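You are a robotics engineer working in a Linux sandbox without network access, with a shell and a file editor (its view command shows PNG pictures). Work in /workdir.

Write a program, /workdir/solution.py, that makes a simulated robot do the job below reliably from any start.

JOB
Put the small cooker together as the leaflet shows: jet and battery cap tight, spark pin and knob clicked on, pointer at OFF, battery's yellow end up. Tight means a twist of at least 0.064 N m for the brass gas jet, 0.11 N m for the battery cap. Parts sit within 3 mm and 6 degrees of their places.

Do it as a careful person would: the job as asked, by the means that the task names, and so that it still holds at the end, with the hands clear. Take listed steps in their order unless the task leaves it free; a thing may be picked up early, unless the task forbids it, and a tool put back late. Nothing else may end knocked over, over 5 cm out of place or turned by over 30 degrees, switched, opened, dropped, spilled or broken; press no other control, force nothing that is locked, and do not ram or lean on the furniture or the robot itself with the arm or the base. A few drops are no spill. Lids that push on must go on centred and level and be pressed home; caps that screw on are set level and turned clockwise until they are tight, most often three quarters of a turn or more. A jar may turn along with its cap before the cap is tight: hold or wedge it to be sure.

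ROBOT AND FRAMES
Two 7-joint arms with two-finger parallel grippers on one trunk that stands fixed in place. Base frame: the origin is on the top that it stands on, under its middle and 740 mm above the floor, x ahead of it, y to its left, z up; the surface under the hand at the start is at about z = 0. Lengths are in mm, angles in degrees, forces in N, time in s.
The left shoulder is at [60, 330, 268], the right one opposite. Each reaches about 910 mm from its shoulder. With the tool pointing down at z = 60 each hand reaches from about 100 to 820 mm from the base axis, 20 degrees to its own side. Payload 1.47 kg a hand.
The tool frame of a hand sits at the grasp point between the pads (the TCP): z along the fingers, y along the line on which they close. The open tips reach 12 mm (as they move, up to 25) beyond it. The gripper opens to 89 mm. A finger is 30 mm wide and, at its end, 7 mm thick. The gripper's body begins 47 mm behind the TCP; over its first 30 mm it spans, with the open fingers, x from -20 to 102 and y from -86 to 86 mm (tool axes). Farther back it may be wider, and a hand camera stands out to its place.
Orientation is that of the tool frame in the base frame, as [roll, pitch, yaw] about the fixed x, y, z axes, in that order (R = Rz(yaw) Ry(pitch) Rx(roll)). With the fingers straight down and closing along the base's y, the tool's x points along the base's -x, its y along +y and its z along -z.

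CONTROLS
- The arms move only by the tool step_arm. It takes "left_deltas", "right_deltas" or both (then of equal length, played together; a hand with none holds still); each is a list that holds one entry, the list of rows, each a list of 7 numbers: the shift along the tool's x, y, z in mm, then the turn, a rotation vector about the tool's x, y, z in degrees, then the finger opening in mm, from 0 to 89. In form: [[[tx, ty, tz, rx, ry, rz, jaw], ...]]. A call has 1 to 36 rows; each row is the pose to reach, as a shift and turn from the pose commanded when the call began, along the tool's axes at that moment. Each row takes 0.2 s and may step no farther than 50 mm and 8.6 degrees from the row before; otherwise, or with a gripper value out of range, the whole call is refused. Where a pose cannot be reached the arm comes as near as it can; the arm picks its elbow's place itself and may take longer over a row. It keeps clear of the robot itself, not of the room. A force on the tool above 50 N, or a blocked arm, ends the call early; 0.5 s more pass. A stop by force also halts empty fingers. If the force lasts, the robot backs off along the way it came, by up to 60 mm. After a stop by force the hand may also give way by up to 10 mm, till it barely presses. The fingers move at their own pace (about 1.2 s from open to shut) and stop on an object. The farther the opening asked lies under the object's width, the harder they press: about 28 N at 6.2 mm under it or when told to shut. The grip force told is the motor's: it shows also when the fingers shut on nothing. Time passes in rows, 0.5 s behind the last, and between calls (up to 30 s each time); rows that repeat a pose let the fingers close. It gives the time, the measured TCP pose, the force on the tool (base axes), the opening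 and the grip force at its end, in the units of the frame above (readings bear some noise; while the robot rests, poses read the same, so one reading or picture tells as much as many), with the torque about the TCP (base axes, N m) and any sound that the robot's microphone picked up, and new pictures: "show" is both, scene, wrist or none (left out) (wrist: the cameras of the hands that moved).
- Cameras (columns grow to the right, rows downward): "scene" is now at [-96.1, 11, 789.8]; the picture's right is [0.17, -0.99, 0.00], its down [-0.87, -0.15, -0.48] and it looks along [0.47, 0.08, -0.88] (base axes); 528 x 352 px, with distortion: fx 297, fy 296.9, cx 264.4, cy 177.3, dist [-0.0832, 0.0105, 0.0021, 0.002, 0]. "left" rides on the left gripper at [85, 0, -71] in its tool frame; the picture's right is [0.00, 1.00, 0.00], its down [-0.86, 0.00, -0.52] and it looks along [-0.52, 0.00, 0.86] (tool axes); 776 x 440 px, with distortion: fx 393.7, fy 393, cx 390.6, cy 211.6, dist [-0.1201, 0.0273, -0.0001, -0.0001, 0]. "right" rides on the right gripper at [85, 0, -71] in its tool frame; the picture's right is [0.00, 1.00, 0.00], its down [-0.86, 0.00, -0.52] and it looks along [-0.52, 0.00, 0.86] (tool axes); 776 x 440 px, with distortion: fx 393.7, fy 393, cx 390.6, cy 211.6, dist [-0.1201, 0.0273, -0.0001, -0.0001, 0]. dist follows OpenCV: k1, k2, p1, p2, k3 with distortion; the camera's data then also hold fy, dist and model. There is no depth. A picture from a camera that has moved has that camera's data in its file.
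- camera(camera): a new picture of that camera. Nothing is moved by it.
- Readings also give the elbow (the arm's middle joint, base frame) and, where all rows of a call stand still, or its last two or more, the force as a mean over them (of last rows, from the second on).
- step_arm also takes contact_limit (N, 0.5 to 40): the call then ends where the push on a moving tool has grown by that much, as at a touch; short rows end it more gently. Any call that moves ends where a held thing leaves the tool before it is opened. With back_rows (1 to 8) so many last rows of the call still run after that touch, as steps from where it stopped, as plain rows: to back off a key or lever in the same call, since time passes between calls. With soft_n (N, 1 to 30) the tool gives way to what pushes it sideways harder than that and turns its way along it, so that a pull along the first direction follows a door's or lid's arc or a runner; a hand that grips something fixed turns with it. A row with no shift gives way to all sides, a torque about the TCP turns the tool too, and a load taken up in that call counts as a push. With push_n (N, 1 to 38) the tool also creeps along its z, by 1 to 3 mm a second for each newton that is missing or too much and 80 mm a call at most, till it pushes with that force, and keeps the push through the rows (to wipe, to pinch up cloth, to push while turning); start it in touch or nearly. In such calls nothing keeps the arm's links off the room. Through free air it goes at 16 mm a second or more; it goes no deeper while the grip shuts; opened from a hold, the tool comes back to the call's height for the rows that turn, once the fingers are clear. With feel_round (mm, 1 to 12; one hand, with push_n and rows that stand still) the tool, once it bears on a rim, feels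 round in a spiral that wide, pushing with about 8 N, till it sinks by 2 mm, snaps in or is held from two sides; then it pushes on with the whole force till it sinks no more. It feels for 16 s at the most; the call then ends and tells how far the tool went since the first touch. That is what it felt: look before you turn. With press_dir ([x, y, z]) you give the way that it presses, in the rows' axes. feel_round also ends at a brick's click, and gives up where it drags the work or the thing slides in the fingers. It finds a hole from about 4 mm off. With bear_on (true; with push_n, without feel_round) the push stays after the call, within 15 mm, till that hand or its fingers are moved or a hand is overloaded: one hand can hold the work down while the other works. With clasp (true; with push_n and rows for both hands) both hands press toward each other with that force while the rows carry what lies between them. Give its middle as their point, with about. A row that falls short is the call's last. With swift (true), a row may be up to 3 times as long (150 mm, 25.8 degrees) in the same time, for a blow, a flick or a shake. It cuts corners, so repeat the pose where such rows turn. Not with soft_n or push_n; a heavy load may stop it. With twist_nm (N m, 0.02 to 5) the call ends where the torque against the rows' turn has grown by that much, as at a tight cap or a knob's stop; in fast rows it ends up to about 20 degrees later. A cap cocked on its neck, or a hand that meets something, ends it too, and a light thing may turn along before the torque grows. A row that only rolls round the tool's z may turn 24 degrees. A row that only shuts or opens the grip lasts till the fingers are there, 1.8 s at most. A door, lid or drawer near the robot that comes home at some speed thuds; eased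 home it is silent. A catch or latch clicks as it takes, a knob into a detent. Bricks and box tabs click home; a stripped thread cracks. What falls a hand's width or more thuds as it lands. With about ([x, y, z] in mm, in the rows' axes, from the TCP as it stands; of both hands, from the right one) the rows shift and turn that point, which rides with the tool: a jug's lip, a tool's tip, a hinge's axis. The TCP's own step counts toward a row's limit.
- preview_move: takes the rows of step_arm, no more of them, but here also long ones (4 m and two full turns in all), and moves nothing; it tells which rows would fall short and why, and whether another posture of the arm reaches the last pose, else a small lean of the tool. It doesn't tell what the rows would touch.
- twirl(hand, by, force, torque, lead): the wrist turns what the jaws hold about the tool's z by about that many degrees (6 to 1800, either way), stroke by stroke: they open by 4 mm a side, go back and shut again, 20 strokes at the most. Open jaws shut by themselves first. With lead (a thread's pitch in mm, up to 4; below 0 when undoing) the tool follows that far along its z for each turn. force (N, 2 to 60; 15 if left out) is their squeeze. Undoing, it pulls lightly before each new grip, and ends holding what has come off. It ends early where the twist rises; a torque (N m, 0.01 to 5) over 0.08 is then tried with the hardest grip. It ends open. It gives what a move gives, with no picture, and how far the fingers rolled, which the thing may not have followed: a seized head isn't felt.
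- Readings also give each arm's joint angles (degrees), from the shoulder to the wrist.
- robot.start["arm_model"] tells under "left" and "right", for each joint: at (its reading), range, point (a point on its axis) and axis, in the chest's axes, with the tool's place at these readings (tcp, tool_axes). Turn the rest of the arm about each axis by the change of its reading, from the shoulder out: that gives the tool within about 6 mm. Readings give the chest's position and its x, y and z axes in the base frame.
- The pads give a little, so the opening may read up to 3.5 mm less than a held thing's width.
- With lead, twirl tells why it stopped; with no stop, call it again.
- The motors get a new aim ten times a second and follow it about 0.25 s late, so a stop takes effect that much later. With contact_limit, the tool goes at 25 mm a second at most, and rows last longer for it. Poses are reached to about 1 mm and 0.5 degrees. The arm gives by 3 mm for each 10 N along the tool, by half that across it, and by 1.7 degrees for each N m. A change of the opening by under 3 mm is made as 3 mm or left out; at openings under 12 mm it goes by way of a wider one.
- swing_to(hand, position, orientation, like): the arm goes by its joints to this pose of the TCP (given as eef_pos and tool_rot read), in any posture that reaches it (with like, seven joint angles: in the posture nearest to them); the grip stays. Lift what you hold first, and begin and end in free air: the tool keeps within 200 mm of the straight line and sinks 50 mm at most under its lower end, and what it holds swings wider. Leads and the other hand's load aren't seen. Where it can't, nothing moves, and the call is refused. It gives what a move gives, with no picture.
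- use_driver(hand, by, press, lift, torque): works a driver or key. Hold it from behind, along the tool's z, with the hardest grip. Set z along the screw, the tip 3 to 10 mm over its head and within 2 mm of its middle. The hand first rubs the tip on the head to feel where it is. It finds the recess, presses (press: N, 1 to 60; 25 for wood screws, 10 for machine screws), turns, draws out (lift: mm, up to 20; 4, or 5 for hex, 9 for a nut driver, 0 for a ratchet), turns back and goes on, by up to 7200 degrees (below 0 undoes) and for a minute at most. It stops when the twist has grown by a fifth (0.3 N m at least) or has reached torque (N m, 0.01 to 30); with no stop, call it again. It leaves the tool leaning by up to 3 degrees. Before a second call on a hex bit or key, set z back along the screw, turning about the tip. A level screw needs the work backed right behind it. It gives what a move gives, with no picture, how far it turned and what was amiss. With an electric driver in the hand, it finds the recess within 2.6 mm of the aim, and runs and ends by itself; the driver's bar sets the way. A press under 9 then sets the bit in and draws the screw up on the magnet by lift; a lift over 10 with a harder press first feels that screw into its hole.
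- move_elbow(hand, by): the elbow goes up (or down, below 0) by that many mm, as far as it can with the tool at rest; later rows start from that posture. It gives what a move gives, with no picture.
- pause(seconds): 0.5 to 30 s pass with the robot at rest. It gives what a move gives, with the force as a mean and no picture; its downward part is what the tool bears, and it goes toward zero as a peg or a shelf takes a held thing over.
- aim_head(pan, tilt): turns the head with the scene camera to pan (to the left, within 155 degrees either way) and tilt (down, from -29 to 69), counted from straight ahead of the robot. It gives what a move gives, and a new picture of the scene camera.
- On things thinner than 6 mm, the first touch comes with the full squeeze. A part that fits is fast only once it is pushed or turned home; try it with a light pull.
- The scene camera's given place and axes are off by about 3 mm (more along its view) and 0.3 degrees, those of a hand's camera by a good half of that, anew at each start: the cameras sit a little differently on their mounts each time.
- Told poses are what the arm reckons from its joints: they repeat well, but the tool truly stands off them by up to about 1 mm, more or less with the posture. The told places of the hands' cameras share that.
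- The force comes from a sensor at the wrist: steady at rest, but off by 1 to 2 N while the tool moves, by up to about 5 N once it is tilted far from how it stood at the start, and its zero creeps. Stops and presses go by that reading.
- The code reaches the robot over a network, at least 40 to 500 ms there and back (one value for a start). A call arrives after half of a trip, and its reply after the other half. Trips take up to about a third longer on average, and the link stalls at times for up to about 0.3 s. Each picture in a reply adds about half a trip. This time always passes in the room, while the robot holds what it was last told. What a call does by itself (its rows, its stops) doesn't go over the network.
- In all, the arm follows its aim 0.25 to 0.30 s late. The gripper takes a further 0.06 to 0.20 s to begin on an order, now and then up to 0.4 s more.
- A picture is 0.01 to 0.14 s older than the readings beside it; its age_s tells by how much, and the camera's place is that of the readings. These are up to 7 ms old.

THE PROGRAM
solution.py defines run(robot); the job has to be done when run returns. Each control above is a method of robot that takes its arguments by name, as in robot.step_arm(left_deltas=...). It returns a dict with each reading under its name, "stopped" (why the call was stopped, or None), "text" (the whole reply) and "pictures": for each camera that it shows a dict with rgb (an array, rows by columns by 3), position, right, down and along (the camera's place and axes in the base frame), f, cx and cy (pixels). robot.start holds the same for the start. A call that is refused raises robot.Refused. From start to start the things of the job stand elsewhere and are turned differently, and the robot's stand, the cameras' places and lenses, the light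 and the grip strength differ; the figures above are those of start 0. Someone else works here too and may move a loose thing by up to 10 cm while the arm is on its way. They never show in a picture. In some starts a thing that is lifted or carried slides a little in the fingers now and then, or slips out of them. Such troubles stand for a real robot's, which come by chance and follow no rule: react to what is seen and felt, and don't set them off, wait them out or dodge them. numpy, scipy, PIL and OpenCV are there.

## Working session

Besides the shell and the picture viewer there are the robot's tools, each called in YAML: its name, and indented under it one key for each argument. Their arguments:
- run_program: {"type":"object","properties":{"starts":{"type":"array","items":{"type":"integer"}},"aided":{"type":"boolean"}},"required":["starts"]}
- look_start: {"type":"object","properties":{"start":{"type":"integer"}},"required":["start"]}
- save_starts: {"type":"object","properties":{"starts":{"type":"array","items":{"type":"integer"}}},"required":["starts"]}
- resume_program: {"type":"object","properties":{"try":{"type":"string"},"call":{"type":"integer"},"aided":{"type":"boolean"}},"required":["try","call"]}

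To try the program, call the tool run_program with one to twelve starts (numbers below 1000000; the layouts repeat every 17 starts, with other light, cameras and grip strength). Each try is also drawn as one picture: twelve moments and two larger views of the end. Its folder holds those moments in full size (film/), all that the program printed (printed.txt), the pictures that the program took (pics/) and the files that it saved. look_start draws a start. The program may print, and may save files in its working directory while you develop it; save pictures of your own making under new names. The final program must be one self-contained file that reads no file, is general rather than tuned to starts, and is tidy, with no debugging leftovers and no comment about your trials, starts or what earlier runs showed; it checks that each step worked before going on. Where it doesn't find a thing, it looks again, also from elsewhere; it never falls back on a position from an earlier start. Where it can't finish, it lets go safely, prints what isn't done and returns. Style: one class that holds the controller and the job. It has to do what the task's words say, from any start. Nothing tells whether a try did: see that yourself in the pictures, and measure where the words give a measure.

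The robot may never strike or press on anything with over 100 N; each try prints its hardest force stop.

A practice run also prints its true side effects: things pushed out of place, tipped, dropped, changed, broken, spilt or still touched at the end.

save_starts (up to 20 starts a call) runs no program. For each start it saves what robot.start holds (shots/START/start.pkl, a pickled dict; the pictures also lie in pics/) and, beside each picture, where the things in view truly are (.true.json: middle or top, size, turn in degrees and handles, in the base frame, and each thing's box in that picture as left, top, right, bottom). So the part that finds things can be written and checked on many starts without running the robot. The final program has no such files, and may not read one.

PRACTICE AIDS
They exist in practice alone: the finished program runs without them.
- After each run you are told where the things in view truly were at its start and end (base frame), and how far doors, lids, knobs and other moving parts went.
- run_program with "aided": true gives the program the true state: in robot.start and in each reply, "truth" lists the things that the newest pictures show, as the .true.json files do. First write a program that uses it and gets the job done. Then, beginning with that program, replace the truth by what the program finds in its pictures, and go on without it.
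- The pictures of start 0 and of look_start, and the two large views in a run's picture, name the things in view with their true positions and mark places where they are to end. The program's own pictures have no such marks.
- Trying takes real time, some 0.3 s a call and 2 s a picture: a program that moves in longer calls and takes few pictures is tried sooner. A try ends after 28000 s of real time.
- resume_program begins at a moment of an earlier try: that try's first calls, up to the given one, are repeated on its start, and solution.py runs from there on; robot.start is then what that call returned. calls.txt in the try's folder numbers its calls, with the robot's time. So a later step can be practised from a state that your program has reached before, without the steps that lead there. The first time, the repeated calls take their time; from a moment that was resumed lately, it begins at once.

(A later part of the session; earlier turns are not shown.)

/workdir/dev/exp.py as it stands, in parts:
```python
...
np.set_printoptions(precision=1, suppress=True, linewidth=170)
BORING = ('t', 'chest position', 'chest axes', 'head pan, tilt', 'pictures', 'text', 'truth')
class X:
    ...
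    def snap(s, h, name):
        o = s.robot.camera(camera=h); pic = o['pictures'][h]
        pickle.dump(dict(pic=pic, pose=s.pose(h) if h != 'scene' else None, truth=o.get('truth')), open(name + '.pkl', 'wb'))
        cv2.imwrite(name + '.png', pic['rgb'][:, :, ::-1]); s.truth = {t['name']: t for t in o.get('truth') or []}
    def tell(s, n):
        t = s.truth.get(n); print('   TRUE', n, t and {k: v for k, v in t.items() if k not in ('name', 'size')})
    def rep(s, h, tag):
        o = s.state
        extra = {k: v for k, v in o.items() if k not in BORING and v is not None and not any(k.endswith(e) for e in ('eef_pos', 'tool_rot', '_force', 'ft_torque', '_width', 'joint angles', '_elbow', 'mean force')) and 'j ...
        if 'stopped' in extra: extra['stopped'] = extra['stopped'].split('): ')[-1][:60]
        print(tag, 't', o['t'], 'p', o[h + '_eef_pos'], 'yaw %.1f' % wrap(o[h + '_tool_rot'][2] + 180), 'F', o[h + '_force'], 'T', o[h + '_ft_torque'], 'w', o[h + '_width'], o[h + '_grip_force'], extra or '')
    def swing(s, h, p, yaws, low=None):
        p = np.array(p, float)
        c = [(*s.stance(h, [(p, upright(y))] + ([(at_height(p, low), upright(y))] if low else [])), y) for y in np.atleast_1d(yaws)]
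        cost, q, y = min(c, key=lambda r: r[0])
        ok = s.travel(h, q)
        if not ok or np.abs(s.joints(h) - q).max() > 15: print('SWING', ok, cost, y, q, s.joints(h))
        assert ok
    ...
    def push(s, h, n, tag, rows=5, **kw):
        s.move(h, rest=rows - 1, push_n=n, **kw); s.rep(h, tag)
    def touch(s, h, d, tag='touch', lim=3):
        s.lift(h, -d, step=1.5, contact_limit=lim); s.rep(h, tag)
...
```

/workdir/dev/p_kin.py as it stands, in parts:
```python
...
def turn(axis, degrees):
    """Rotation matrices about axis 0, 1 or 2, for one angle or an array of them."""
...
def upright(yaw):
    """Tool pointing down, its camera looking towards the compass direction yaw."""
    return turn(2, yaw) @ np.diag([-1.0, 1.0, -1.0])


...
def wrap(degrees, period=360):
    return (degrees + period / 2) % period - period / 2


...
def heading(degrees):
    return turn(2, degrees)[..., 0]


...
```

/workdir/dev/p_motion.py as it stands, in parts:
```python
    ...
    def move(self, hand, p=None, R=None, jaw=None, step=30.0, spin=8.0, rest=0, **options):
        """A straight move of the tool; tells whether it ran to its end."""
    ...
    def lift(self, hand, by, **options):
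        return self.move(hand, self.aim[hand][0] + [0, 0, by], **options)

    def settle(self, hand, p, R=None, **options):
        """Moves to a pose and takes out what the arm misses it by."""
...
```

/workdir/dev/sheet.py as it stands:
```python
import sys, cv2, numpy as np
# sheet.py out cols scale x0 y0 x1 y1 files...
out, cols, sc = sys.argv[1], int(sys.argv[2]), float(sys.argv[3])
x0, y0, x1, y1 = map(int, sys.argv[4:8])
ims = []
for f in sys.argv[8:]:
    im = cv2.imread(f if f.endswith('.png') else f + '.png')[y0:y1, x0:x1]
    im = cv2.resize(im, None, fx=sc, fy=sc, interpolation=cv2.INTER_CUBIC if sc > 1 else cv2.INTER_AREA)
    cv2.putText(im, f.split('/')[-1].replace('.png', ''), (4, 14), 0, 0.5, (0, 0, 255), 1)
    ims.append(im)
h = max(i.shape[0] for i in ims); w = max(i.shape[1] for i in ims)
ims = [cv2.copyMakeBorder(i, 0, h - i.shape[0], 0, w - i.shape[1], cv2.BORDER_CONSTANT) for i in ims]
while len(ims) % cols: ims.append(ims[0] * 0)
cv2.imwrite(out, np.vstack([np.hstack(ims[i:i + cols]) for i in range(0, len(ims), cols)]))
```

resume_program:
  try: "runs/018_start0"
  call: 252
  aided: true

```text
start 0: the program ran to its end; ended at 445 s after 25 calls; force stops 0; side effects: gs knob is still touched; picture: runs/020_start0/film.png
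truly, at the start (base frame, mm): small cooker body middle [281.0, 82.0, 45.0], turned -87.0 degrees; burner cup middle [225.0, 508.0, 25.0], turned -27.0 degrees; drip ring middle [380.0, -249.0, 10.0], turned -102.0 degrees; brass flame ring middle [222.0, 401.0, 14.0], turned 79.0 degrees; burner crown middle [238.0, 327.0, 13.0], turned -92.0 degrees; round pot stand middle [387.0, 403.0, 29.0], turned -92.0 degrees; knob collar middle [223.0, -148.0, 9.0], turned -176.0 degrees; ignition battery middle [400.0, -371.0, 29.0], turned -102.0 degrees; brass gas jet middle [263.0, -341.0, 14.0], turned 78.0 degrees; spark pin middle [331.0, -356.0, 26.0], turned 78.0 degrees; flame knob middle [235.0, -259.0, 18.0], turned -52.0 degrees; battery cap middle [200.0, -328.0, 17.0], turned 78.0 degrees; fittings tray middle [320.0, -267.0, 9.0], turned -102.0 degrees; leaflet middle [622.0, 71.0, 133.0], turned -87.0 degrees
truly, at the end (base frame, mm): small cooker body middle [281.0, 82.0, 45.0], turned -87.0 degrees; burner cup middle [279.0, 139.0, 71.0], turned 66.0 degrees; drip ring middle [278.0, 140.0, 76.0], turned -102.0 degrees; brass flame ring middle [280.0, 139.0, 94.0], turned -12.0 degrees; burner crown middle [281.0, 139.0, 105.0], turned 36.0 degrees; round pot stand middle [387.0, 403.0, 29.0], turned -92.0 degrees; knob collar middle [234.0, -3.0, 75.0], turned -87.0 degrees; spark pin middle [316.0, 142.0, 72.0], turned -1.0 degrees; flame knob middle [233.0, -3.0, 93.0], turned -87.0 degrees; battery cap middle [199.0, -327.0, 17.0], turned 78.0 degrees; burner tray middle [341.0, 405.0, 7.0], turned -92.0 degrees; fittings tray middle [320.0, -267.0, 9.0], turned -102.0 degrees; leaflet middle [622.0, 71.0, 133.0], turned -87.0 degrees
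[0.0003, 0.0007, -1.0]]}}}
   TRUE flame knob {'centre': [233.0, -2.0, 107.0], 'yaw': -87.0, 'tilt': 1, 'foot_top_z': [93.0, 121.0]}
touch t 425.9 p [234.6, -2.6, 122.7] yaw 2.8 F [-0.1, 0.2, 1.2] T [-0.02, -0.03, 0.0] w 12.2 27.5 {'stopped': 'the force on the tool changed by as much as was asked; the c'}
   TRUE flame knob {'centre': [234.0, -3.0, 95.0], 'yaw': -87.0, 'tilt': 1, 'foot_top_z': [81.0, 108.0]}
push 3 t 427.6 p [234.6, -2.4, 122.5] yaw 2.8 F [-0.2, 0.4, 3.2] T [-0.03, -0.01, 0.01] w 12.2 28.1 
   TRUE flame knob {'centre': [234.0, -2.0, 94.0], 'yaw': -87.0, 'tilt': 1, 'foot_top_z': [81.0, 108.0]}
push 6 t 429.3 p [234.7, -2.2, 122.4] yaw 2.8 F [-0.8, -0.6, 5.6] T [-0.04, 0.04, 0.02] w 12.2 28.2 
   TRUE flame knob {'centre': [234.0, -2.0, 94.0], 'yaw': -87.0, 'tilt': 1, 'foot_top_z': [80.0, 108.0]}
push 9 t 431.0 p [234.7, -2.3, 122.3] yaw 2.8 F [-1.8, -0.3, 7.8] T [-0.05, 0.1, 0.02] w 12.2 27.9 
   TRUE flame knob {'centre': [234.0, -2.0, 94.0], 'yaw': -87.0, 'tilt': 1, 'foot_top_z': [80.0, 108.0]}
push 12 t 432.8 p [234.7, -2.2, 122.2] yaw 2.8 F [-2.4, -1.6, 10.1] T [-0.06, 0.11, 0.02] w 12.2 28.4 
   TRUE flame knob {'centre': [234.0, -2.0, 94.0], 'yaw': -87.0, 'tilt': 1, 'foot_top_z': [80.0, 108.0]}
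push 15 t 434.5 p [234.8, -2.0, 121.9] yaw 2.9 F [-3.3, -3.5, 14.4] T [-0.12, 0.16, 0.01] w 12.2 27.9 
   TRUE flame knob {'centre': [234.0, -2.0, 94.0], 'yaw': -87.0, 'tilt': 1, 'foot_top_z': [80.0, 108.0]}
   HEARD snap in step_arm 436.2
push 20 t 436.2 p [234.8, -2.1, 121.1] yaw 2.9 F [-4.5, -6.3, 19.5] T [-0.2, 0.31, 0.02] w 12.2 28.0 {'heard': 'snap'}
   TRUE flame knob {'centre': [233.0, -3.0, 93.0], 'yaw': -87.0, 'tilt': 0, 'foot_top_z': [80.0, 107.0]}
pull t 437.8 p [234.7, -2.1, 121.0] yaw 2.9 F [-3.0, -5.8, 15.4] T [-0.15, 0.2, 0.05] w 12.2 27.6 
pull t 439.1 p [234.7, -2.2, 121.0] yaw 2.9 F [-1.9, -3.7, 10.9] T [-0.1, 0.17, 0.04] w 12.2 27.8 
pull t 440.6 p [234.7, -2.2, 121.0] yaw 2.8 F [-0.7, -1.5, 6.3] T [-0.04, 0.14, 0.04] w 12.2 27.7 
pull t 441.9 p [234.7, -2.2, 121.1] yaw 2.8 F [0.5, 0.5, 1.1] T [0.0, 0.1, 0.05] w 12.2 27.9 
pull t 443.4 p [234.7, -2.2, 121.1] yaw 2.8 F [1.7, 2.5, -4.0] T [0.04, 0.1, 0.06] w 12.2 28.0 
pull t 444.7 p [234.7, -2.2, 121.1] yaw 2.8 F [2.8, 4.8, -8.7] T [0.08, 0.06, 0.05] w 12.2 27.8 
   TRUE flame knob {'centre': [233.0, -3.0, 93.0], 'yaw': -87.0, 'tilt': 0, 'foot_top_z': [80.0, 107.0]}
   TRUE small cooker body {'centre': [281.0, 82.0, 45.0], 'yaw': -87.0, 'tilt': 0, 'foot_top_z': [0.0, 90.0]}
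```

```bash
cd /workdir; cat $(dev/last)/printed.txt
```

```text
start t 420.2 p [233.4, -2.5, 135.3] yaw 2.8 F [-0.2, 0.2, 0.2] T [-0.02, -0.04, 0.02] w 12.2 28.1 {'arm_model': {'left': {'at': [62.26, -26.59, -23.22, 115.25, -10.25, 89.5, -138.64], 'range': [[-175.0, 175.0], [-116.0, 118.0], [-175.0, 175.0], [-3.0, 181.0], [-175.0, 175.0], [-95.0, 178.0], [-175.0, 175.0]], 'point': [[60.0, 330.0, 0.0], [60.0, 330.0, 0.0], [-1.0, 446.1, 262.1], [37.4, 417.5, 283.6], [304.0, 200.9, 356.7], [304.0, 200.9, 356.7], [361.0, 150.9, 259.6]], 'axis': [[0.0, 0.0, -1.0], [0.8851, 0.4654, 0.0], [0.2083, -0.3961, -0.8943], [0.6493, 0.7398, -0.1765], [-0.7504, 0.6609, 0.0095], [0.661, 0.7504, 0.0016], [-0.0005, -0.0017, 1.0]], 'slides': [False, False, False, False, False, False, False], 'tcp': [361.1, 151.1, 109.8], 'tool_axes': [[-1.0, 0.0003, -0.0005], [0.0003, 1.0, 0.0017], [0.0005, 0.0017, -1.0]]}, 'right': {'at': [59.49, -11.46, -30.17, 118.56, -6.02, 71.44, -148.24], 'range': [[-175.0, 175.0], [-116.0, 118.0], [-175.0, 175.0], [-3.0, 181.0], [-175.0, 175.0], [-95.0, 178.0], [-175.0, 175.0]], 'point': [[60.0, -330.0, 0.0], [60.0, -330.0, 0.0], [30.4, -380.1, 287.2], [75.8, -355.2, 296.2], [377.0, -178.4, 260.5], [377.0, -178.4, 260.5], [441.7, -138.4, 163.6]], 'axis': [[0.0, 0.0, 1.0], [-0.8615, 0.5077, 0.0], [-0.1009, -0.1712, 0.9801], [-0.4948, 0.8633, 0.0998], [0.8064, 0.4989, -0.3176], [-0.526, 0.8505, 0.0004], [0.0003, 0.0007, -1.0]], 'slides': [False, False, False, False, False, False, False], 'tcp': [441.8, -138.3, 13.8], 'tool_axes': [[-1.0, 0.0004, -0.0003], [0.0004, 1.0, 0.0007], [0.0003, 0.0007, -1.0]]}}}
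   TRUE flame knob {'centre': [233.0, -2.0, 107.0], 'yaw': -87.0, 'tilt': 1, 'foot_top_z': [93.0, 121.0]}
touch t 425.9 p [234.6, -2.6, 122.7] yaw 2.8 F [-0.1, 0.2, 1.2] T [-0.02, -0.03, 0.0] w 12.2 27.5 {'stopped': 'the force on the tool changed by as much as was asked; the c'}
   TRUE flame knob {'centre': [234.0, -3.0, 95.0], 'yaw': -87.0, 'tilt': 1, 'foot_top_z': [81.0, 108.0]}
push 3 t 427.6 p [234.6, -2.4, 122.5] yaw 2.8 F [-0.2, 0.4, 3.2] T [-0.03, -0.01, 0.01] w 12.2 28.1 
   TRUE flame knob {'centre': [234.0, -2.0, 94.0], 'yaw': -87.0, 'tilt': 1, 'foot_top_z': [81.0, 108.0]}
push 6 t 429.3 p [234.7, -2.2, 122.4] yaw 2.8 F [-0.8, -0.6, 5.6] T [-0.04, 0.04, 0.02] w 12.2 28.2 
   TRUE flame knob {'centre': [234.0, -2.0, 94.0], 'yaw': -87.0, 'tilt': 1, 'foot_top_z': [80.0, 108.0]}
push 9 t 431.0 p [234.7, -2.3, 122.3] yaw 2.8 F [-1.8, -0.3, 7.8] T [-0.05, 0.1, 0.02] w 12.2 27.9 
   TRUE flame knob {'centre': [234.0, -2.0, 94.0], 'yaw': -87.0, 'tilt': 1, 'foot_top_z': [80.0, 108.0]}
push 12 t 432.8 p [234.7, -2.2, 122.2] yaw 2.8 F [-2.4, -1.6, 10.1] T [-0.06, 0.11, 0.02] w 12.2 28.4 
   TRUE flame knob {'centre': [234.0, -2.0, 94.0], 'yaw': -87.0, 'tilt': 1, 'foot_top_z': [80.0, 108.0]}
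push 15 t 434.5 p [234.8, -2.0, 121.9] yaw 2.9 F [-3.3, -3.5, 14.4] T [-0.12, 0.16, 0.01] w 12.2 27.9 
   TRUE flame knob {'centre': [234.0, -2.0, 94.0], 'yaw': -87.0, 'tilt': 1, 'foot_top_z': [80.0, 108.0]}
   HEARD snap in step_arm 436.2
push 20 t 436.2 p [234.8, -2.1, 121.1] yaw 2.9 F [-4.5, -6.3, 19.5] T [-0.2, 0.31, 0.02] w 12.2 28.0 {'heard': 'snap'}
   TRUE flame knob {'centre': [233.0, -3.0, 93.0], 'yaw': -87.0, 'tilt': 0, 'foot_top_z': [80.0, 107.0]}
pull t 437.8 p [234.7, -2.1, 121.0] yaw 2.9 F [-3.0, -5.8, 15.4] T [-0.15, 0.2, 0.05] w 12.2 27.6 
pull t 439.1 p [234.7, -2.2, 121.0] yaw 2.9 F [-1.9, -3.7, 10.9] T [-0.1, 0.17, 0.04] w 12.2 27.8 
pull t 440.6 p [234.7, -2.2, 121.0] yaw 2.8 F [-0.7, -1.5, 6.3] T [-0.04, 0.14, 0.04] w 12.2 27.7 
pull t 441.9 p [234.7, -2.2, 121.1] yaw 2.8 F [0.5, 0.5, 1.1] T [0.0, 0.1, 0.05] w 12.2 27.9 
pull t 443.4 p [234.7, -2.2, 121.1] yaw 2.8 F [1.7, 2.5, -4.0] T [0.04, 0.1, 0.06] w 12.2 28.0 
pull t 444.7 p [234.7, -2.2, 121.1] yaw 2.8 F [2.8, 4.8, -8.7] T [0.08, 0.06, 0.05] w 12.2 27.8 
   TRUE flame knob {'centre': [233.0, -3.0, 93.0], 'yaw': -87.0, 'tilt': 0, 'foot_top_z': [80.0, 107.0]}
   TRUE small cooker body {'centre': [281.0, 82.0, 45.0], 'yaw': -87.0, 'tilt': 0, 'foot_top_z': [0.0, 90.0]}
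```

```bash
cd /workdir/dev; sed -i "s/BORING = ('t',/BORING = ('arm_model', 't',/" exp.py; tail -3 ../runs/019_start0/calls.txt; cat > e1.py <<'E'
ANY = np.arange(0, 360, 30)
def run(robot):
    b = X(robot); W = np.array([279.0, 139.7])
    h = 'right'
    b.move(h, jaw=0, rest=2); b.rep(h, 'grip')
    out = []
    for i in range(14):
        b.move(h, R=b.aim[h][1] @ turn(2, 2), rest=2); o = b.state
        out.append('%.0f:%.2f w%.1f%s' % (wrap(o[h + '_tool_rot'][2] + 180), o[h + '_ft_torque'][2], o[h + '_width'], ' ' + o['heard'] if o.get('heard') else ''))
        if o[h + '_ft_torque'][2] > 0.4: break
    print(out)
    b.move(h, jaw=48, rest=1); b.lift(h, 60); b.snap(h, 'ca_done'); b.tell('battery cap'); b.tell('small cooker body')
    b.swing(h, [330, -300, 220], ANY)
    h = 'left'
    C = np.array([387., 403]); 
    # prongs at truth yaw + 45 + 90k
    a = -92 + 45 + 180
    P = C + 48 * heading(a)[:2]
    b.swing(h, [*P, 150], [a, a + 180], 65); b.move(h, jaw=22); b.snap(h, 'st_pre'); b.settle(h, np.array([*P, 44 + 25]), step=10); b.rep(h, 'down'); b.snap(h, 'st_down')
    b.move(h, jaw=0, rest=2); b.rep(h, 'grip'); b.snap(h, 'st_grip'); b.tell('round pot stand')
    b.lift(h, 20, step=6); b.move(h, [*P, 200], rest=2); b.rep(h, 'up'); b.snap(h, 'st_held'); b.tell('round pot stand')
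E
./mk
```

```text
339 581.8 s camera
340 608.8 s twirl
341 608.9 s camera
```

resume_program:
  try: "runs/019_start0"
  call: 342
  aided: true

```text
refused: call: 1 to 341 in that try
```

```bash
cd /workdir; cd $(dev/last); cat printed.txt; tail -3 calls.txt;  python ../../dev/sheet.py /tmp/a.png 2 1 0 0 776 440 ca_done st_pre st_down st_held
```

```text
start t 420.2 p [233.4, -2.5, 135.3] yaw 2.8 F [-0.2, 0.2, 0.2] T [-0.02, -0.04, 0.02] w 12.2 28.1 {'arm_model': {'left': {'at': [62.26, -26.59, -23.22, 115.25, -10.25, 89.5, -138.64], 'range': [[-175.0, 175.0], [-116.0, 118.0], [-175.0, 175.0], [-3.0, 181.0], [-175.0, 175.0], [-95.0, 178.0], [-175.0, 175.0]], 'point': [[60.0, 330.0, 0.0], [60.0, 330.0, 0.0], [-1.0, 446.1, 262.1], [37.4, 417.5, 283.6], [304.0, 200.9, 356.7], [304.0, 200.9, 356.7], [361.0, 150.9, 259.6]], 'axis': [[0.0, 0.0, -1.0], [0.8851, 0.4654, 0.0], [0.2083, -0.3961, -0.8943], [0.6493, 0.7398, -0.1765], [-0.7504, 0.6609, 0.0095], [0.661, 0.7504, 0.0016], [-0.0005, -0.0017, 1.0]], 'slides': [False, False, False, False, False, False, False], 'tcp': [361.1, 151.1, 109.8], 'tool_axes': [[-1.0, 0.0003, -0.0005], [0.0003, 1.0, 0.0017], [0.0005, 0.0017, -1.0]]}, 'right': {'at': [59.49, -11.46, -30.17, 118.56, -6.02, 71.44, -148.24], 'range': [[-175.0, 175.0], [-116.0, 118.0], [-175.0, 175.0], [-3.0, 181.0], [-175.0, 175.0], [-95.0, 178.0], [-175.0, 175.0]], 'point': [[60.0, -330.0, 0.0], [60.0, -330.0, 0.0], [30.4, -380.1, 287.2], [75.8, -355.2, 296.2], [377.0, -178.4, 260.5], [377.0, -178.4, 260.5], [441.7, -138.4, 163.6]], 'axis': [[0.0, 0.0, 1.0], [-0.8615, 0.5077, 0.0], [-0.1009, -0.1712, 0.9801], [-0.4948, 0.8633, 0.0998], [0.8064, 0.4989, -0.3176], [-0.526, 0.8505, 0.0004], [0.0003, 0.0007, -1.0]], 'slides': [False, False, False, False, False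, False, False], 'tcp': [441.8, -138.3, 13.8], 'tool_axes': [[-1.0, 0.0004, -0.0003], [0.0004, 1.0, 0.0007], [0.0003, 0.0007, -1.0]]}}}
   TRUE flame knob {'centre': [233.0, -2.0, 107.0], 'yaw': -87.0, 'tilt': 1, 'foot_top_z': [93.0, 121.0]}
touch t 425.9 p [234.6, -2.6, 122.7] yaw 2.8 F [-0.1, 0.2, 1.2] T [-0.02, -0.03, 0.0] w 12.2 27.5 {'stopped': 'the force on the tool changed by as much as was asked; the c'}
   TRUE flame knob {'centre': [234.0, -3.0, 95.0], 'yaw': -87.0, 'tilt': 1, 'foot_top_z': [81.0, 108.0]}
push 3 t 427.6 p [234.6, -2.4, 122.5] yaw 2.8 F [-0.2, 0.4, 3.2] T [-0.03, -0.01, 0.01] w 12.2 28.1 
   TRUE flame knob {'centre': [234.0, -2.0, 94.0], 'yaw': -87.0, 'tilt': 1, 'foot_top_z': [81.0, 108.0]}
push 6 t 429.3 p [234.7, -2.2, 122.4] yaw 2.8 F [-0.8, -0.6, 5.6] T [-0.04, 0.04, 0.02] w 12.2 28.2 
   TRUE flame knob {'centre': [234.0, -2.0, 94.0], 'yaw': -87.0, 'tilt': 1, 'foot_top_z': [80.0, 108.0]}
push 9 t 431.0 p [234.7, -2.3, 122.3] yaw 2.8 F [-1.8, -0.3, 7.8] T [-0.05, 0.1, 0.02] w 12.2 27.9 
   TRUE flame knob {'centre': [234.0, -2.0, 94.0], 'yaw': -87.0, 'tilt': 1, 'foot_top_z': [80.0, 108.0]}
push 12 t 432.8 p [234.7, -2.2, 122.2] yaw 2.8 F [-2.4, -1.6, 10.1] T [-0.06, 0.11, 0.02] w 12.2 28.4 
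   TRUE flame knob {'centre': [234.0, -2.0, 94.0], 'yaw': -87.0, 'tilt': 1, 'foot_top_z': [80.0, 108.0]}
push 15 t 434.5 p [234.8, -2.0, 121.9] yaw 2.9 F [-3.3, -3.5, 14.4] T [-0.12, 0.16, 0.01] w 12.2 27.9 
   TRUE flame knob {'centre': [234.0, -2.0, 94.0], 'yaw': -87.0, 'tilt': 1, 'foot_top_z': [80.0, 108.0]}
   HEARD snap in step_arm 436.2
push 20 t 436.2 p [234.8, -2.1, 121.1] yaw 2.9 F [-4.5, -6.3, 19.5] T [-0.2, 0.31, 0.02] w 12.2 28.0 {'heard': 'snap'}
   TRUE flame knob {'centre': [233.0, -3.0, 93.0], 'yaw': -87.0, 'tilt': 0, 'foot_top_z': [80.0, 107.0]}
pull t 437.8 p [234.7, -2.1, 121.0] yaw 2.9 F [-3.0, -5.8, 15.4] T [-0.15, 0.2, 0.05] w 12.2 27.6 
pull t 439.1 p [234.7, -2.2, 121.0] yaw 2.9 F [-1.9, -3.7, 10.9] T [-0.1, 0.17, 0.04] w 12.2 27.8 
pull t 440.6 p [234.7, -2.2, 121.0] yaw 2.8 F [-0.7, -1.5, 6.3] T [-0.04, 0.14, 0.04] w 12.2 27.7 
pull t 441.9 p [234.7, -2.2, 121.1] yaw 2.8 F [0.5, 0.5, 1.1] T [0.0, 0.1, 0.05] w 12.2 27.9 
pull t 443.4 p [234.7, -2.2, 121.1] yaw 2.8 F [1.7, 2.5, -4.0] T [0.04, 0.1, 0.06] w 12.2 28.0 
pull t 444.7 p [234.7, -2.2, 121.1] yaw 2.8 F [2.8, 4.8, -8.7] T [0.08, 0.06, 0.05] w 12.2 27.8 
   TRUE flame knob {'centre': [233.0, -3.0, 93.0], 'yaw': -87.0, 'tilt': 0, 'foot_top_z': [80.0, 107.0]}
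   TRUE small cooker body {'centre': [281.0, 82.0, 45.0], 'yaw': -87.0, 'tilt': 0, 'foot_top_z': [0.0, 90.0]}
275 443.4 s step_arm
276 444.7 s step_arm
277 444.8 s camera[ WARN:0@0.010] global loadsave.cpp:275 findDecoder imread_('ca_done.png'): can't open/read file: check file path/integrity
Traceback (most recent call last):
  File "/workdir/runs/020_start0/../../dev/sheet.py", line 7, in <module>
    im = cv2.imread(f if f.endswith('.png') else f + '.png')[y0:y1, x0:x1]
         ~~~~~~~~~~~~~~~~~~~~~~~~~~~~~~~~~~~~~~~~~~~~~~~~~~~^^^^^^^^^^^^^^
TypeError: 'NoneType' object is not subscriptable
```

View /tmp/a.png

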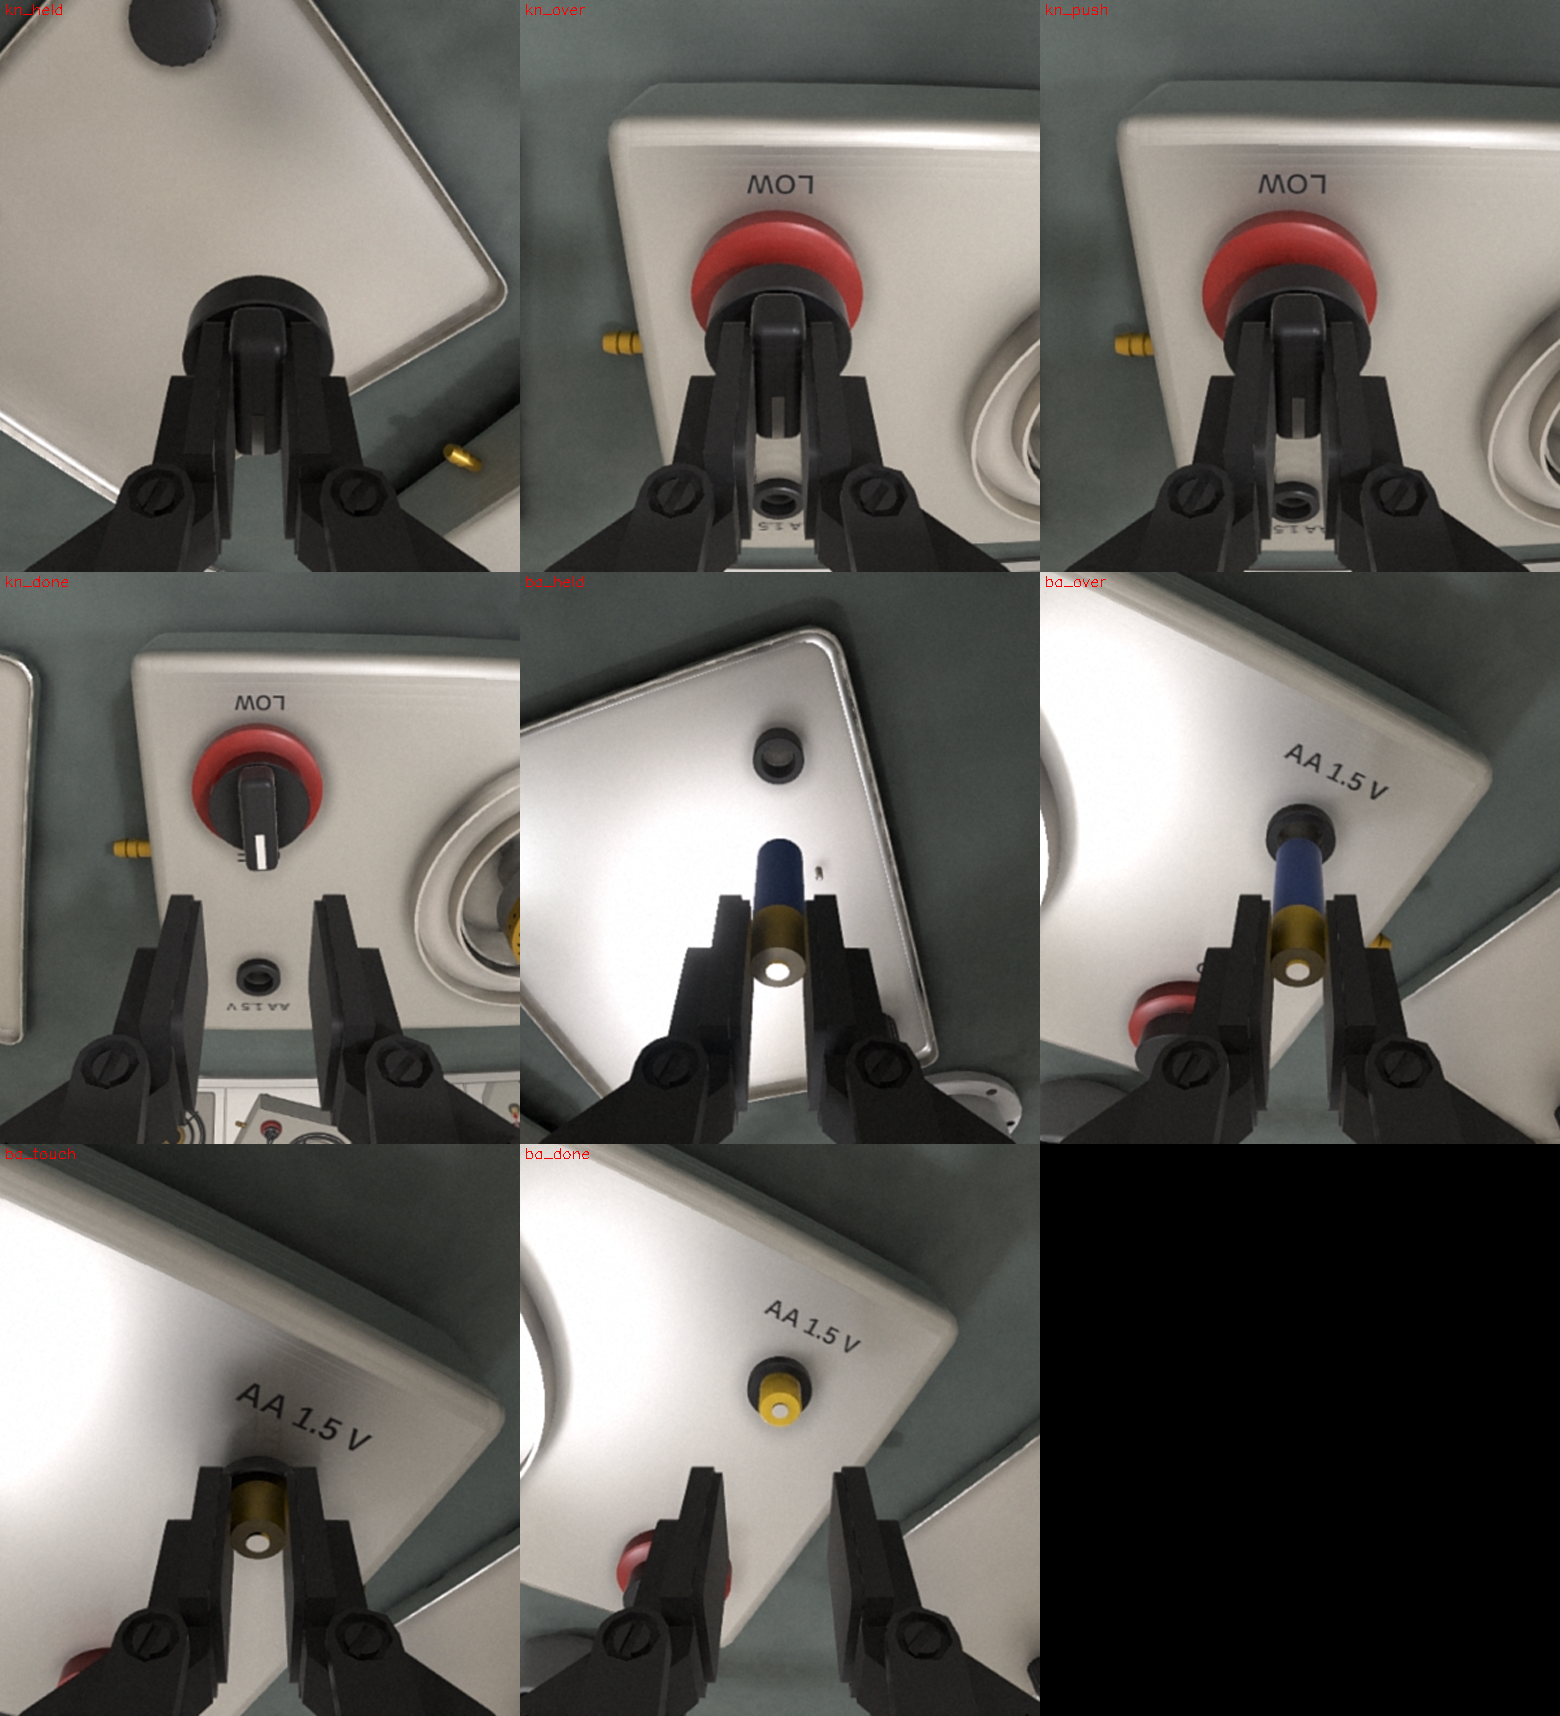

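resume_program:
  try: "runs/019_start0"
  call: 340
  aided: true

```text
start 0: the program ran to its end; ended at 643 s after 25 calls; force stops 0; side effects: gs support is still touched; picture: runs/021_start0/film.png
truly, at the start (base frame, mm): small cooker body middle [281.0, 82.0, 45.0], turned -87.0 degrees; burner cup middle [225.0, 508.0, 25.0], turned -27.0 degrees; drip ring middle [380.0, -249.0, 10.0], turned -102.0 degrees; brass flame ring middle [222.0, 401.0, 14.0], turned 79.0 degrees; burner crown middle [238.0, 327.0, 13.0], turned -92.0 degrees; round pot stand middle [387.0, 403.0, 29.0], turned -92.0 degrees; knob collar middle [223.0, -148.0, 9.0], turned -176.0 degrees; ignition battery middle [400.0, -371.0, 29.0], turned -102.0 degrees; brass gas jet middle [263.0, -341.0, 14.0], turned 78.0 degrees; spark pin middle [331.0, -356.0, 26.0], turned 78.0 degrees; flame knob middle [235.0, -259.0, 18.0], turned -52.0 degrees; battery cap middle [200.0, -328.0, 17.0], turned 78.0 degrees; fittings tray middle [320.0, -267.0, 9.0], turned -102.0 degrees; leaflet middle [622.0, 71.0, 133.0], turned -87.0 degrees
truly, at the end (base frame, mm): small cooker body middle [281.0, 82.0, 45.0], turned -87.0 degrees; burner cup middle [279.0, 139.0, 71.0], turned 66.0 degrees; drip ring middle [278.0, 140.0, 76.0], turned -102.0 degrees; brass flame ring middle [280.0, 139.0, 94.0], turned -12.0 degrees; burner crown middle [281.0, 139.0, 105.0], turned 36.0 degrees; round pot stand middle [388.0, 403.0, 160.0], turned -92.0 degrees; knob collar middle [233.0, -3.0, 75.0], turned -88.0 degrees; spark pin middle [316.0, 141.0, 72.0], turned -1.0 degrees; flame knob middle [233.0, -3.0, 93.0], turned -87.0 degrees; battery cap middle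 [340.0, 2.0, 83.0], turned 77.0 degrees; burner tray middle [341.0, 405.0, 7.0], turned -92.0 degrees; fittings tray middle [320.0, -267.0, 9.0], turned -102.0 degrees
grip t 610.3 p [340.0, 3.0, 105.2] yaw -132.7 F [-0.1, -0.1, 0.5] T [0.01, -0.03, 0.01] w 32.7 28.3 
['-134:0.20 w32.7', '-136:0.18 w32.7', '-138:0.22 w32.7', '-140:0.16 w32.7', '-143:0.14 w32.3', '-145:0.08 w32.3', '-146:0.24 w31.9', '-148:0.42 w31.9']
   TRUE battery cap {'centre': [340.0, 2.0, 83.0], 'yaw': 77.0, 'tilt': 0, 'foot_top_z': [70.0, 95.0]}
   TRUE small cooker body {'centre': [281.0, 82.0, 45.0], 'yaw': -87.0, 'tilt': 0, 'foot_top_z': [0.0, 90.0]}
down t 637.7 p [354.2, 439.1, 69.3] yaw -46.9 F [0.0, 0.2, -0.2] T [-0.03, 0.0, 0.03] w 21.7 0.1 
grip t 639.6 p [354.1, 439.0, 69.1] yaw -46.9 F [-0.6, 0.6, -0.2] T [0.1, 0.13, 0.07] w 4.9 27.0 
   TRUE round pot stand {'centre': [388.0, 404.0, 29.0], 'yaw': -92.0, 'tilt': 0, 'foot_top_z': [4.0, 54.0]}
up t 643.0 p [354.4, 438.1, 199.8] yaw -46.9 F [-0.1, 0.3, -3.6] T [0.08, 0.09, 0.03] w 4.9 27.0 
   TRUE round pot stand {'centre': [388.0, 403.0, 160.0], 'yaw': -92.0, 'tilt': 0, 'foot_top_z': [135.0, 185.0]}
```

```bash
cd /workdir; cd $(dev/last); tail -3 calls.txt;  python ../../dev/sheet.py /tmp/a.png 2 1 0 0 776 440 ca_done st_pre st_down st_held; cd /workdir/dev;  cat > e1.py <<'E'
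ANY = np.arange(0, 360, 30)
def run(robot):
    b = X(robot); W = np.array([279.0, 139.7])
    h = 'left'; b.jaw[h] = 0
    a = -87 + 45 + 180
    P = W + 48.5 * heading(a)[:2]
    b.move(h, [*P, 200], upright(a + 180), step=25); b.settle(h, np.array([*P, 165])); b.snap(h, 'st_over'); b.tell('round pot stand')
    b.touch(h, 40, lim=2); b.snap(h, 'st_touch'); b.tell('round pot stand')
    b.push(h, 3, 'push'); b.snap(h, 'st_push'); b.tell('round pot stand')
    b.move(h, jaw=22, rest=2); b.rep(h, 'open'); b.lift(h, 80); b.snap(h, 'st_done'); b.tell('round pot stand'); b.tell('drip ring'); b.tell('small cooker body')
    b.move(h, [*(b.aim[h][0][:2]), 300], jaw=89);  b.snap(h, 'st_all')
E
./mk
```

```text
363 641.1 s step_arm
364 643.0 s step_arm
365 643.0 s camera
```

View /tmp/a.png

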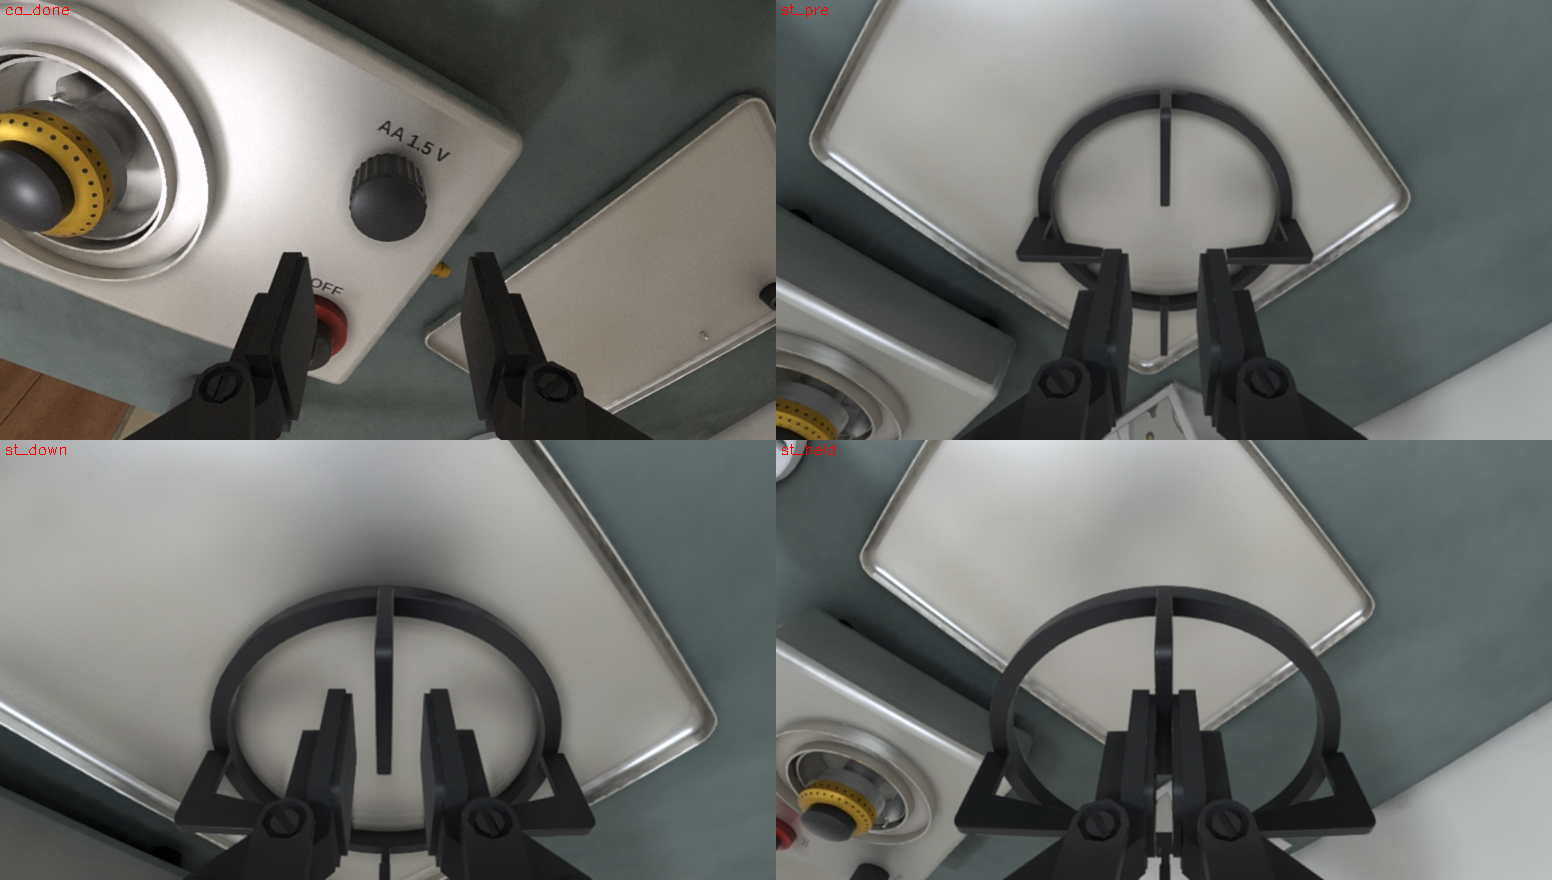

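resume_program:
  try: "runs/021_start0"
  call: 364
  aided: true

```text
start 0: the program ran to its end; ended at 659 s after 14 calls; force stops 0; side effects: none; picture: runs/022_start0/film.png
truly, at the start (base frame, mm): small cooker body middle [281.0, 82.0, 45.0], turned -87.0 degrees; burner cup middle [225.0, 508.0, 25.0], turned -27.0 degrees; drip ring middle [380.0, -249.0, 10.0], turned -102.0 degrees; brass flame ring middle [222.0, 401.0, 14.0], turned 79.0 degrees; burner crown middle [238.0, 327.0, 13.0], turned -92.0 degrees; round pot stand middle [387.0, 403.0, 29.0], turned -92.0 degrees; knob collar middle [223.0, -148.0, 9.0], turned -176.0 degrees; ignition battery middle [400.0, -371.0, 29.0], turned -102.0 degrees; brass gas jet middle [263.0, -341.0, 14.0], turned 78.0 degrees; spark pin middle [331.0, -356.0, 26.0], turned 78.0 degrees; flame knob middle [235.0, -259.0, 18.0], turned -52.0 degrees; battery cap middle [200.0, -328.0, 17.0], turned 78.0 degrees; fittings tray middle [320.0, -267.0, 9.0], turned -102.0 degrees; leaflet middle [622.0, 71.0, 133.0], turned -87.0 degrees
truly, at the end (base frame, mm): small cooker body middle [281.0, 82.0, 45.0], turned -87.0 degrees; burner cup middle [279.0, 139.0, 71.0], turned 66.0 degrees; drip ring middle [277.0, 140.0, 76.0], turned -102.0 degrees; brass flame ring middle [280.0, 139.0, 94.0], turned -12.0 degrees; burner crown middle [281.0, 139.0, 105.0], turned 36.0 degrees; round pot stand middle [277.0, 140.0, 95.0], turned -87.0 degrees; knob collar middle [233.0, -3.0, 75.0], turned -88.0 degrees; spark pin middle [316.0, 141.0, 72.0], turned -1.0 degrees; flame knob middle [233.0, -3.0, 93.0], turned -87.0 degrees; battery cap middle [340.0, 2.0, 83.0], turned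 77.0 degrees; fittings tray middle [320.0, -267.0, 9.0], turned -102.0 degrees; burner tray middle [341.0, 405.0, 7.0], turned -92.0 degrees; leaflet middle [622.0, 71.0, 133.0], turned -87.0 degrees
   TRUE round pot stand {'centre': [278.0, 140.0, 121.0], 'yaw': -87.0, 'tilt': 5, 'foot_top_z': [87.0, 155.0]}
touch t 653.3 p [243.0, 171.9, 144.6] yaw -42.3 F [-0.1, 0.1, -1.9] T [-0.13, -0.1, 0.0] w 4.9 27.0 {'stopped': 'the force on the tool changed by as much as was asked; the c'}
   TRUE round pot stand {'centre': [278.0, 139.0, 101.0], 'yaw': -87.0, 'tilt': 4, 'foot_top_z': [68.0, 134.0]}
push t 655.1 p [243.4, 171.8, 143.7] yaw -42.3 F [0.1, 0.1, -0.8] T [-0.19, -0.19, 0.02] w 4.9 26.7 
   TRUE round pot stand {'centre': [278.0, 139.0, 100.0], 'yaw': -87.0, 'tilt': 4, 'foot_top_z': [68.0, 133.0]}
open t 656.8 p [243.0, 171.7, 142.3] yaw -42.3 F [-0.1, 0.1, -0.2] T [-0.02, -0.01, 0.03] w 22.0 0.0 
   TRUE round pot stand {'centre': [277.0, 140.0, 95.0], 'yaw': -87.0, 'tilt': 0, 'foot_top_z': [70.0, 120.0]}
   TRUE drip ring {'centre': [277.0, 140.0, 76.0], 'yaw': -102.0, 'tilt': 0, 'foot_top_z': [70.0, 82.0]}
   TRUE small cooker body {'centre': [281.0, 82.0, 45.0], 'yaw': -87.0, 'tilt': 0, 'foot_top_z': [0.0, 90.0]}
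```

```bash
cd /workdir; cd $(dev/last); python ../../dev/sheet.py /tmp/a.png 2 1 0 0 776 440 st_over st_touch st_done st_all
```

```text
(no output)
```

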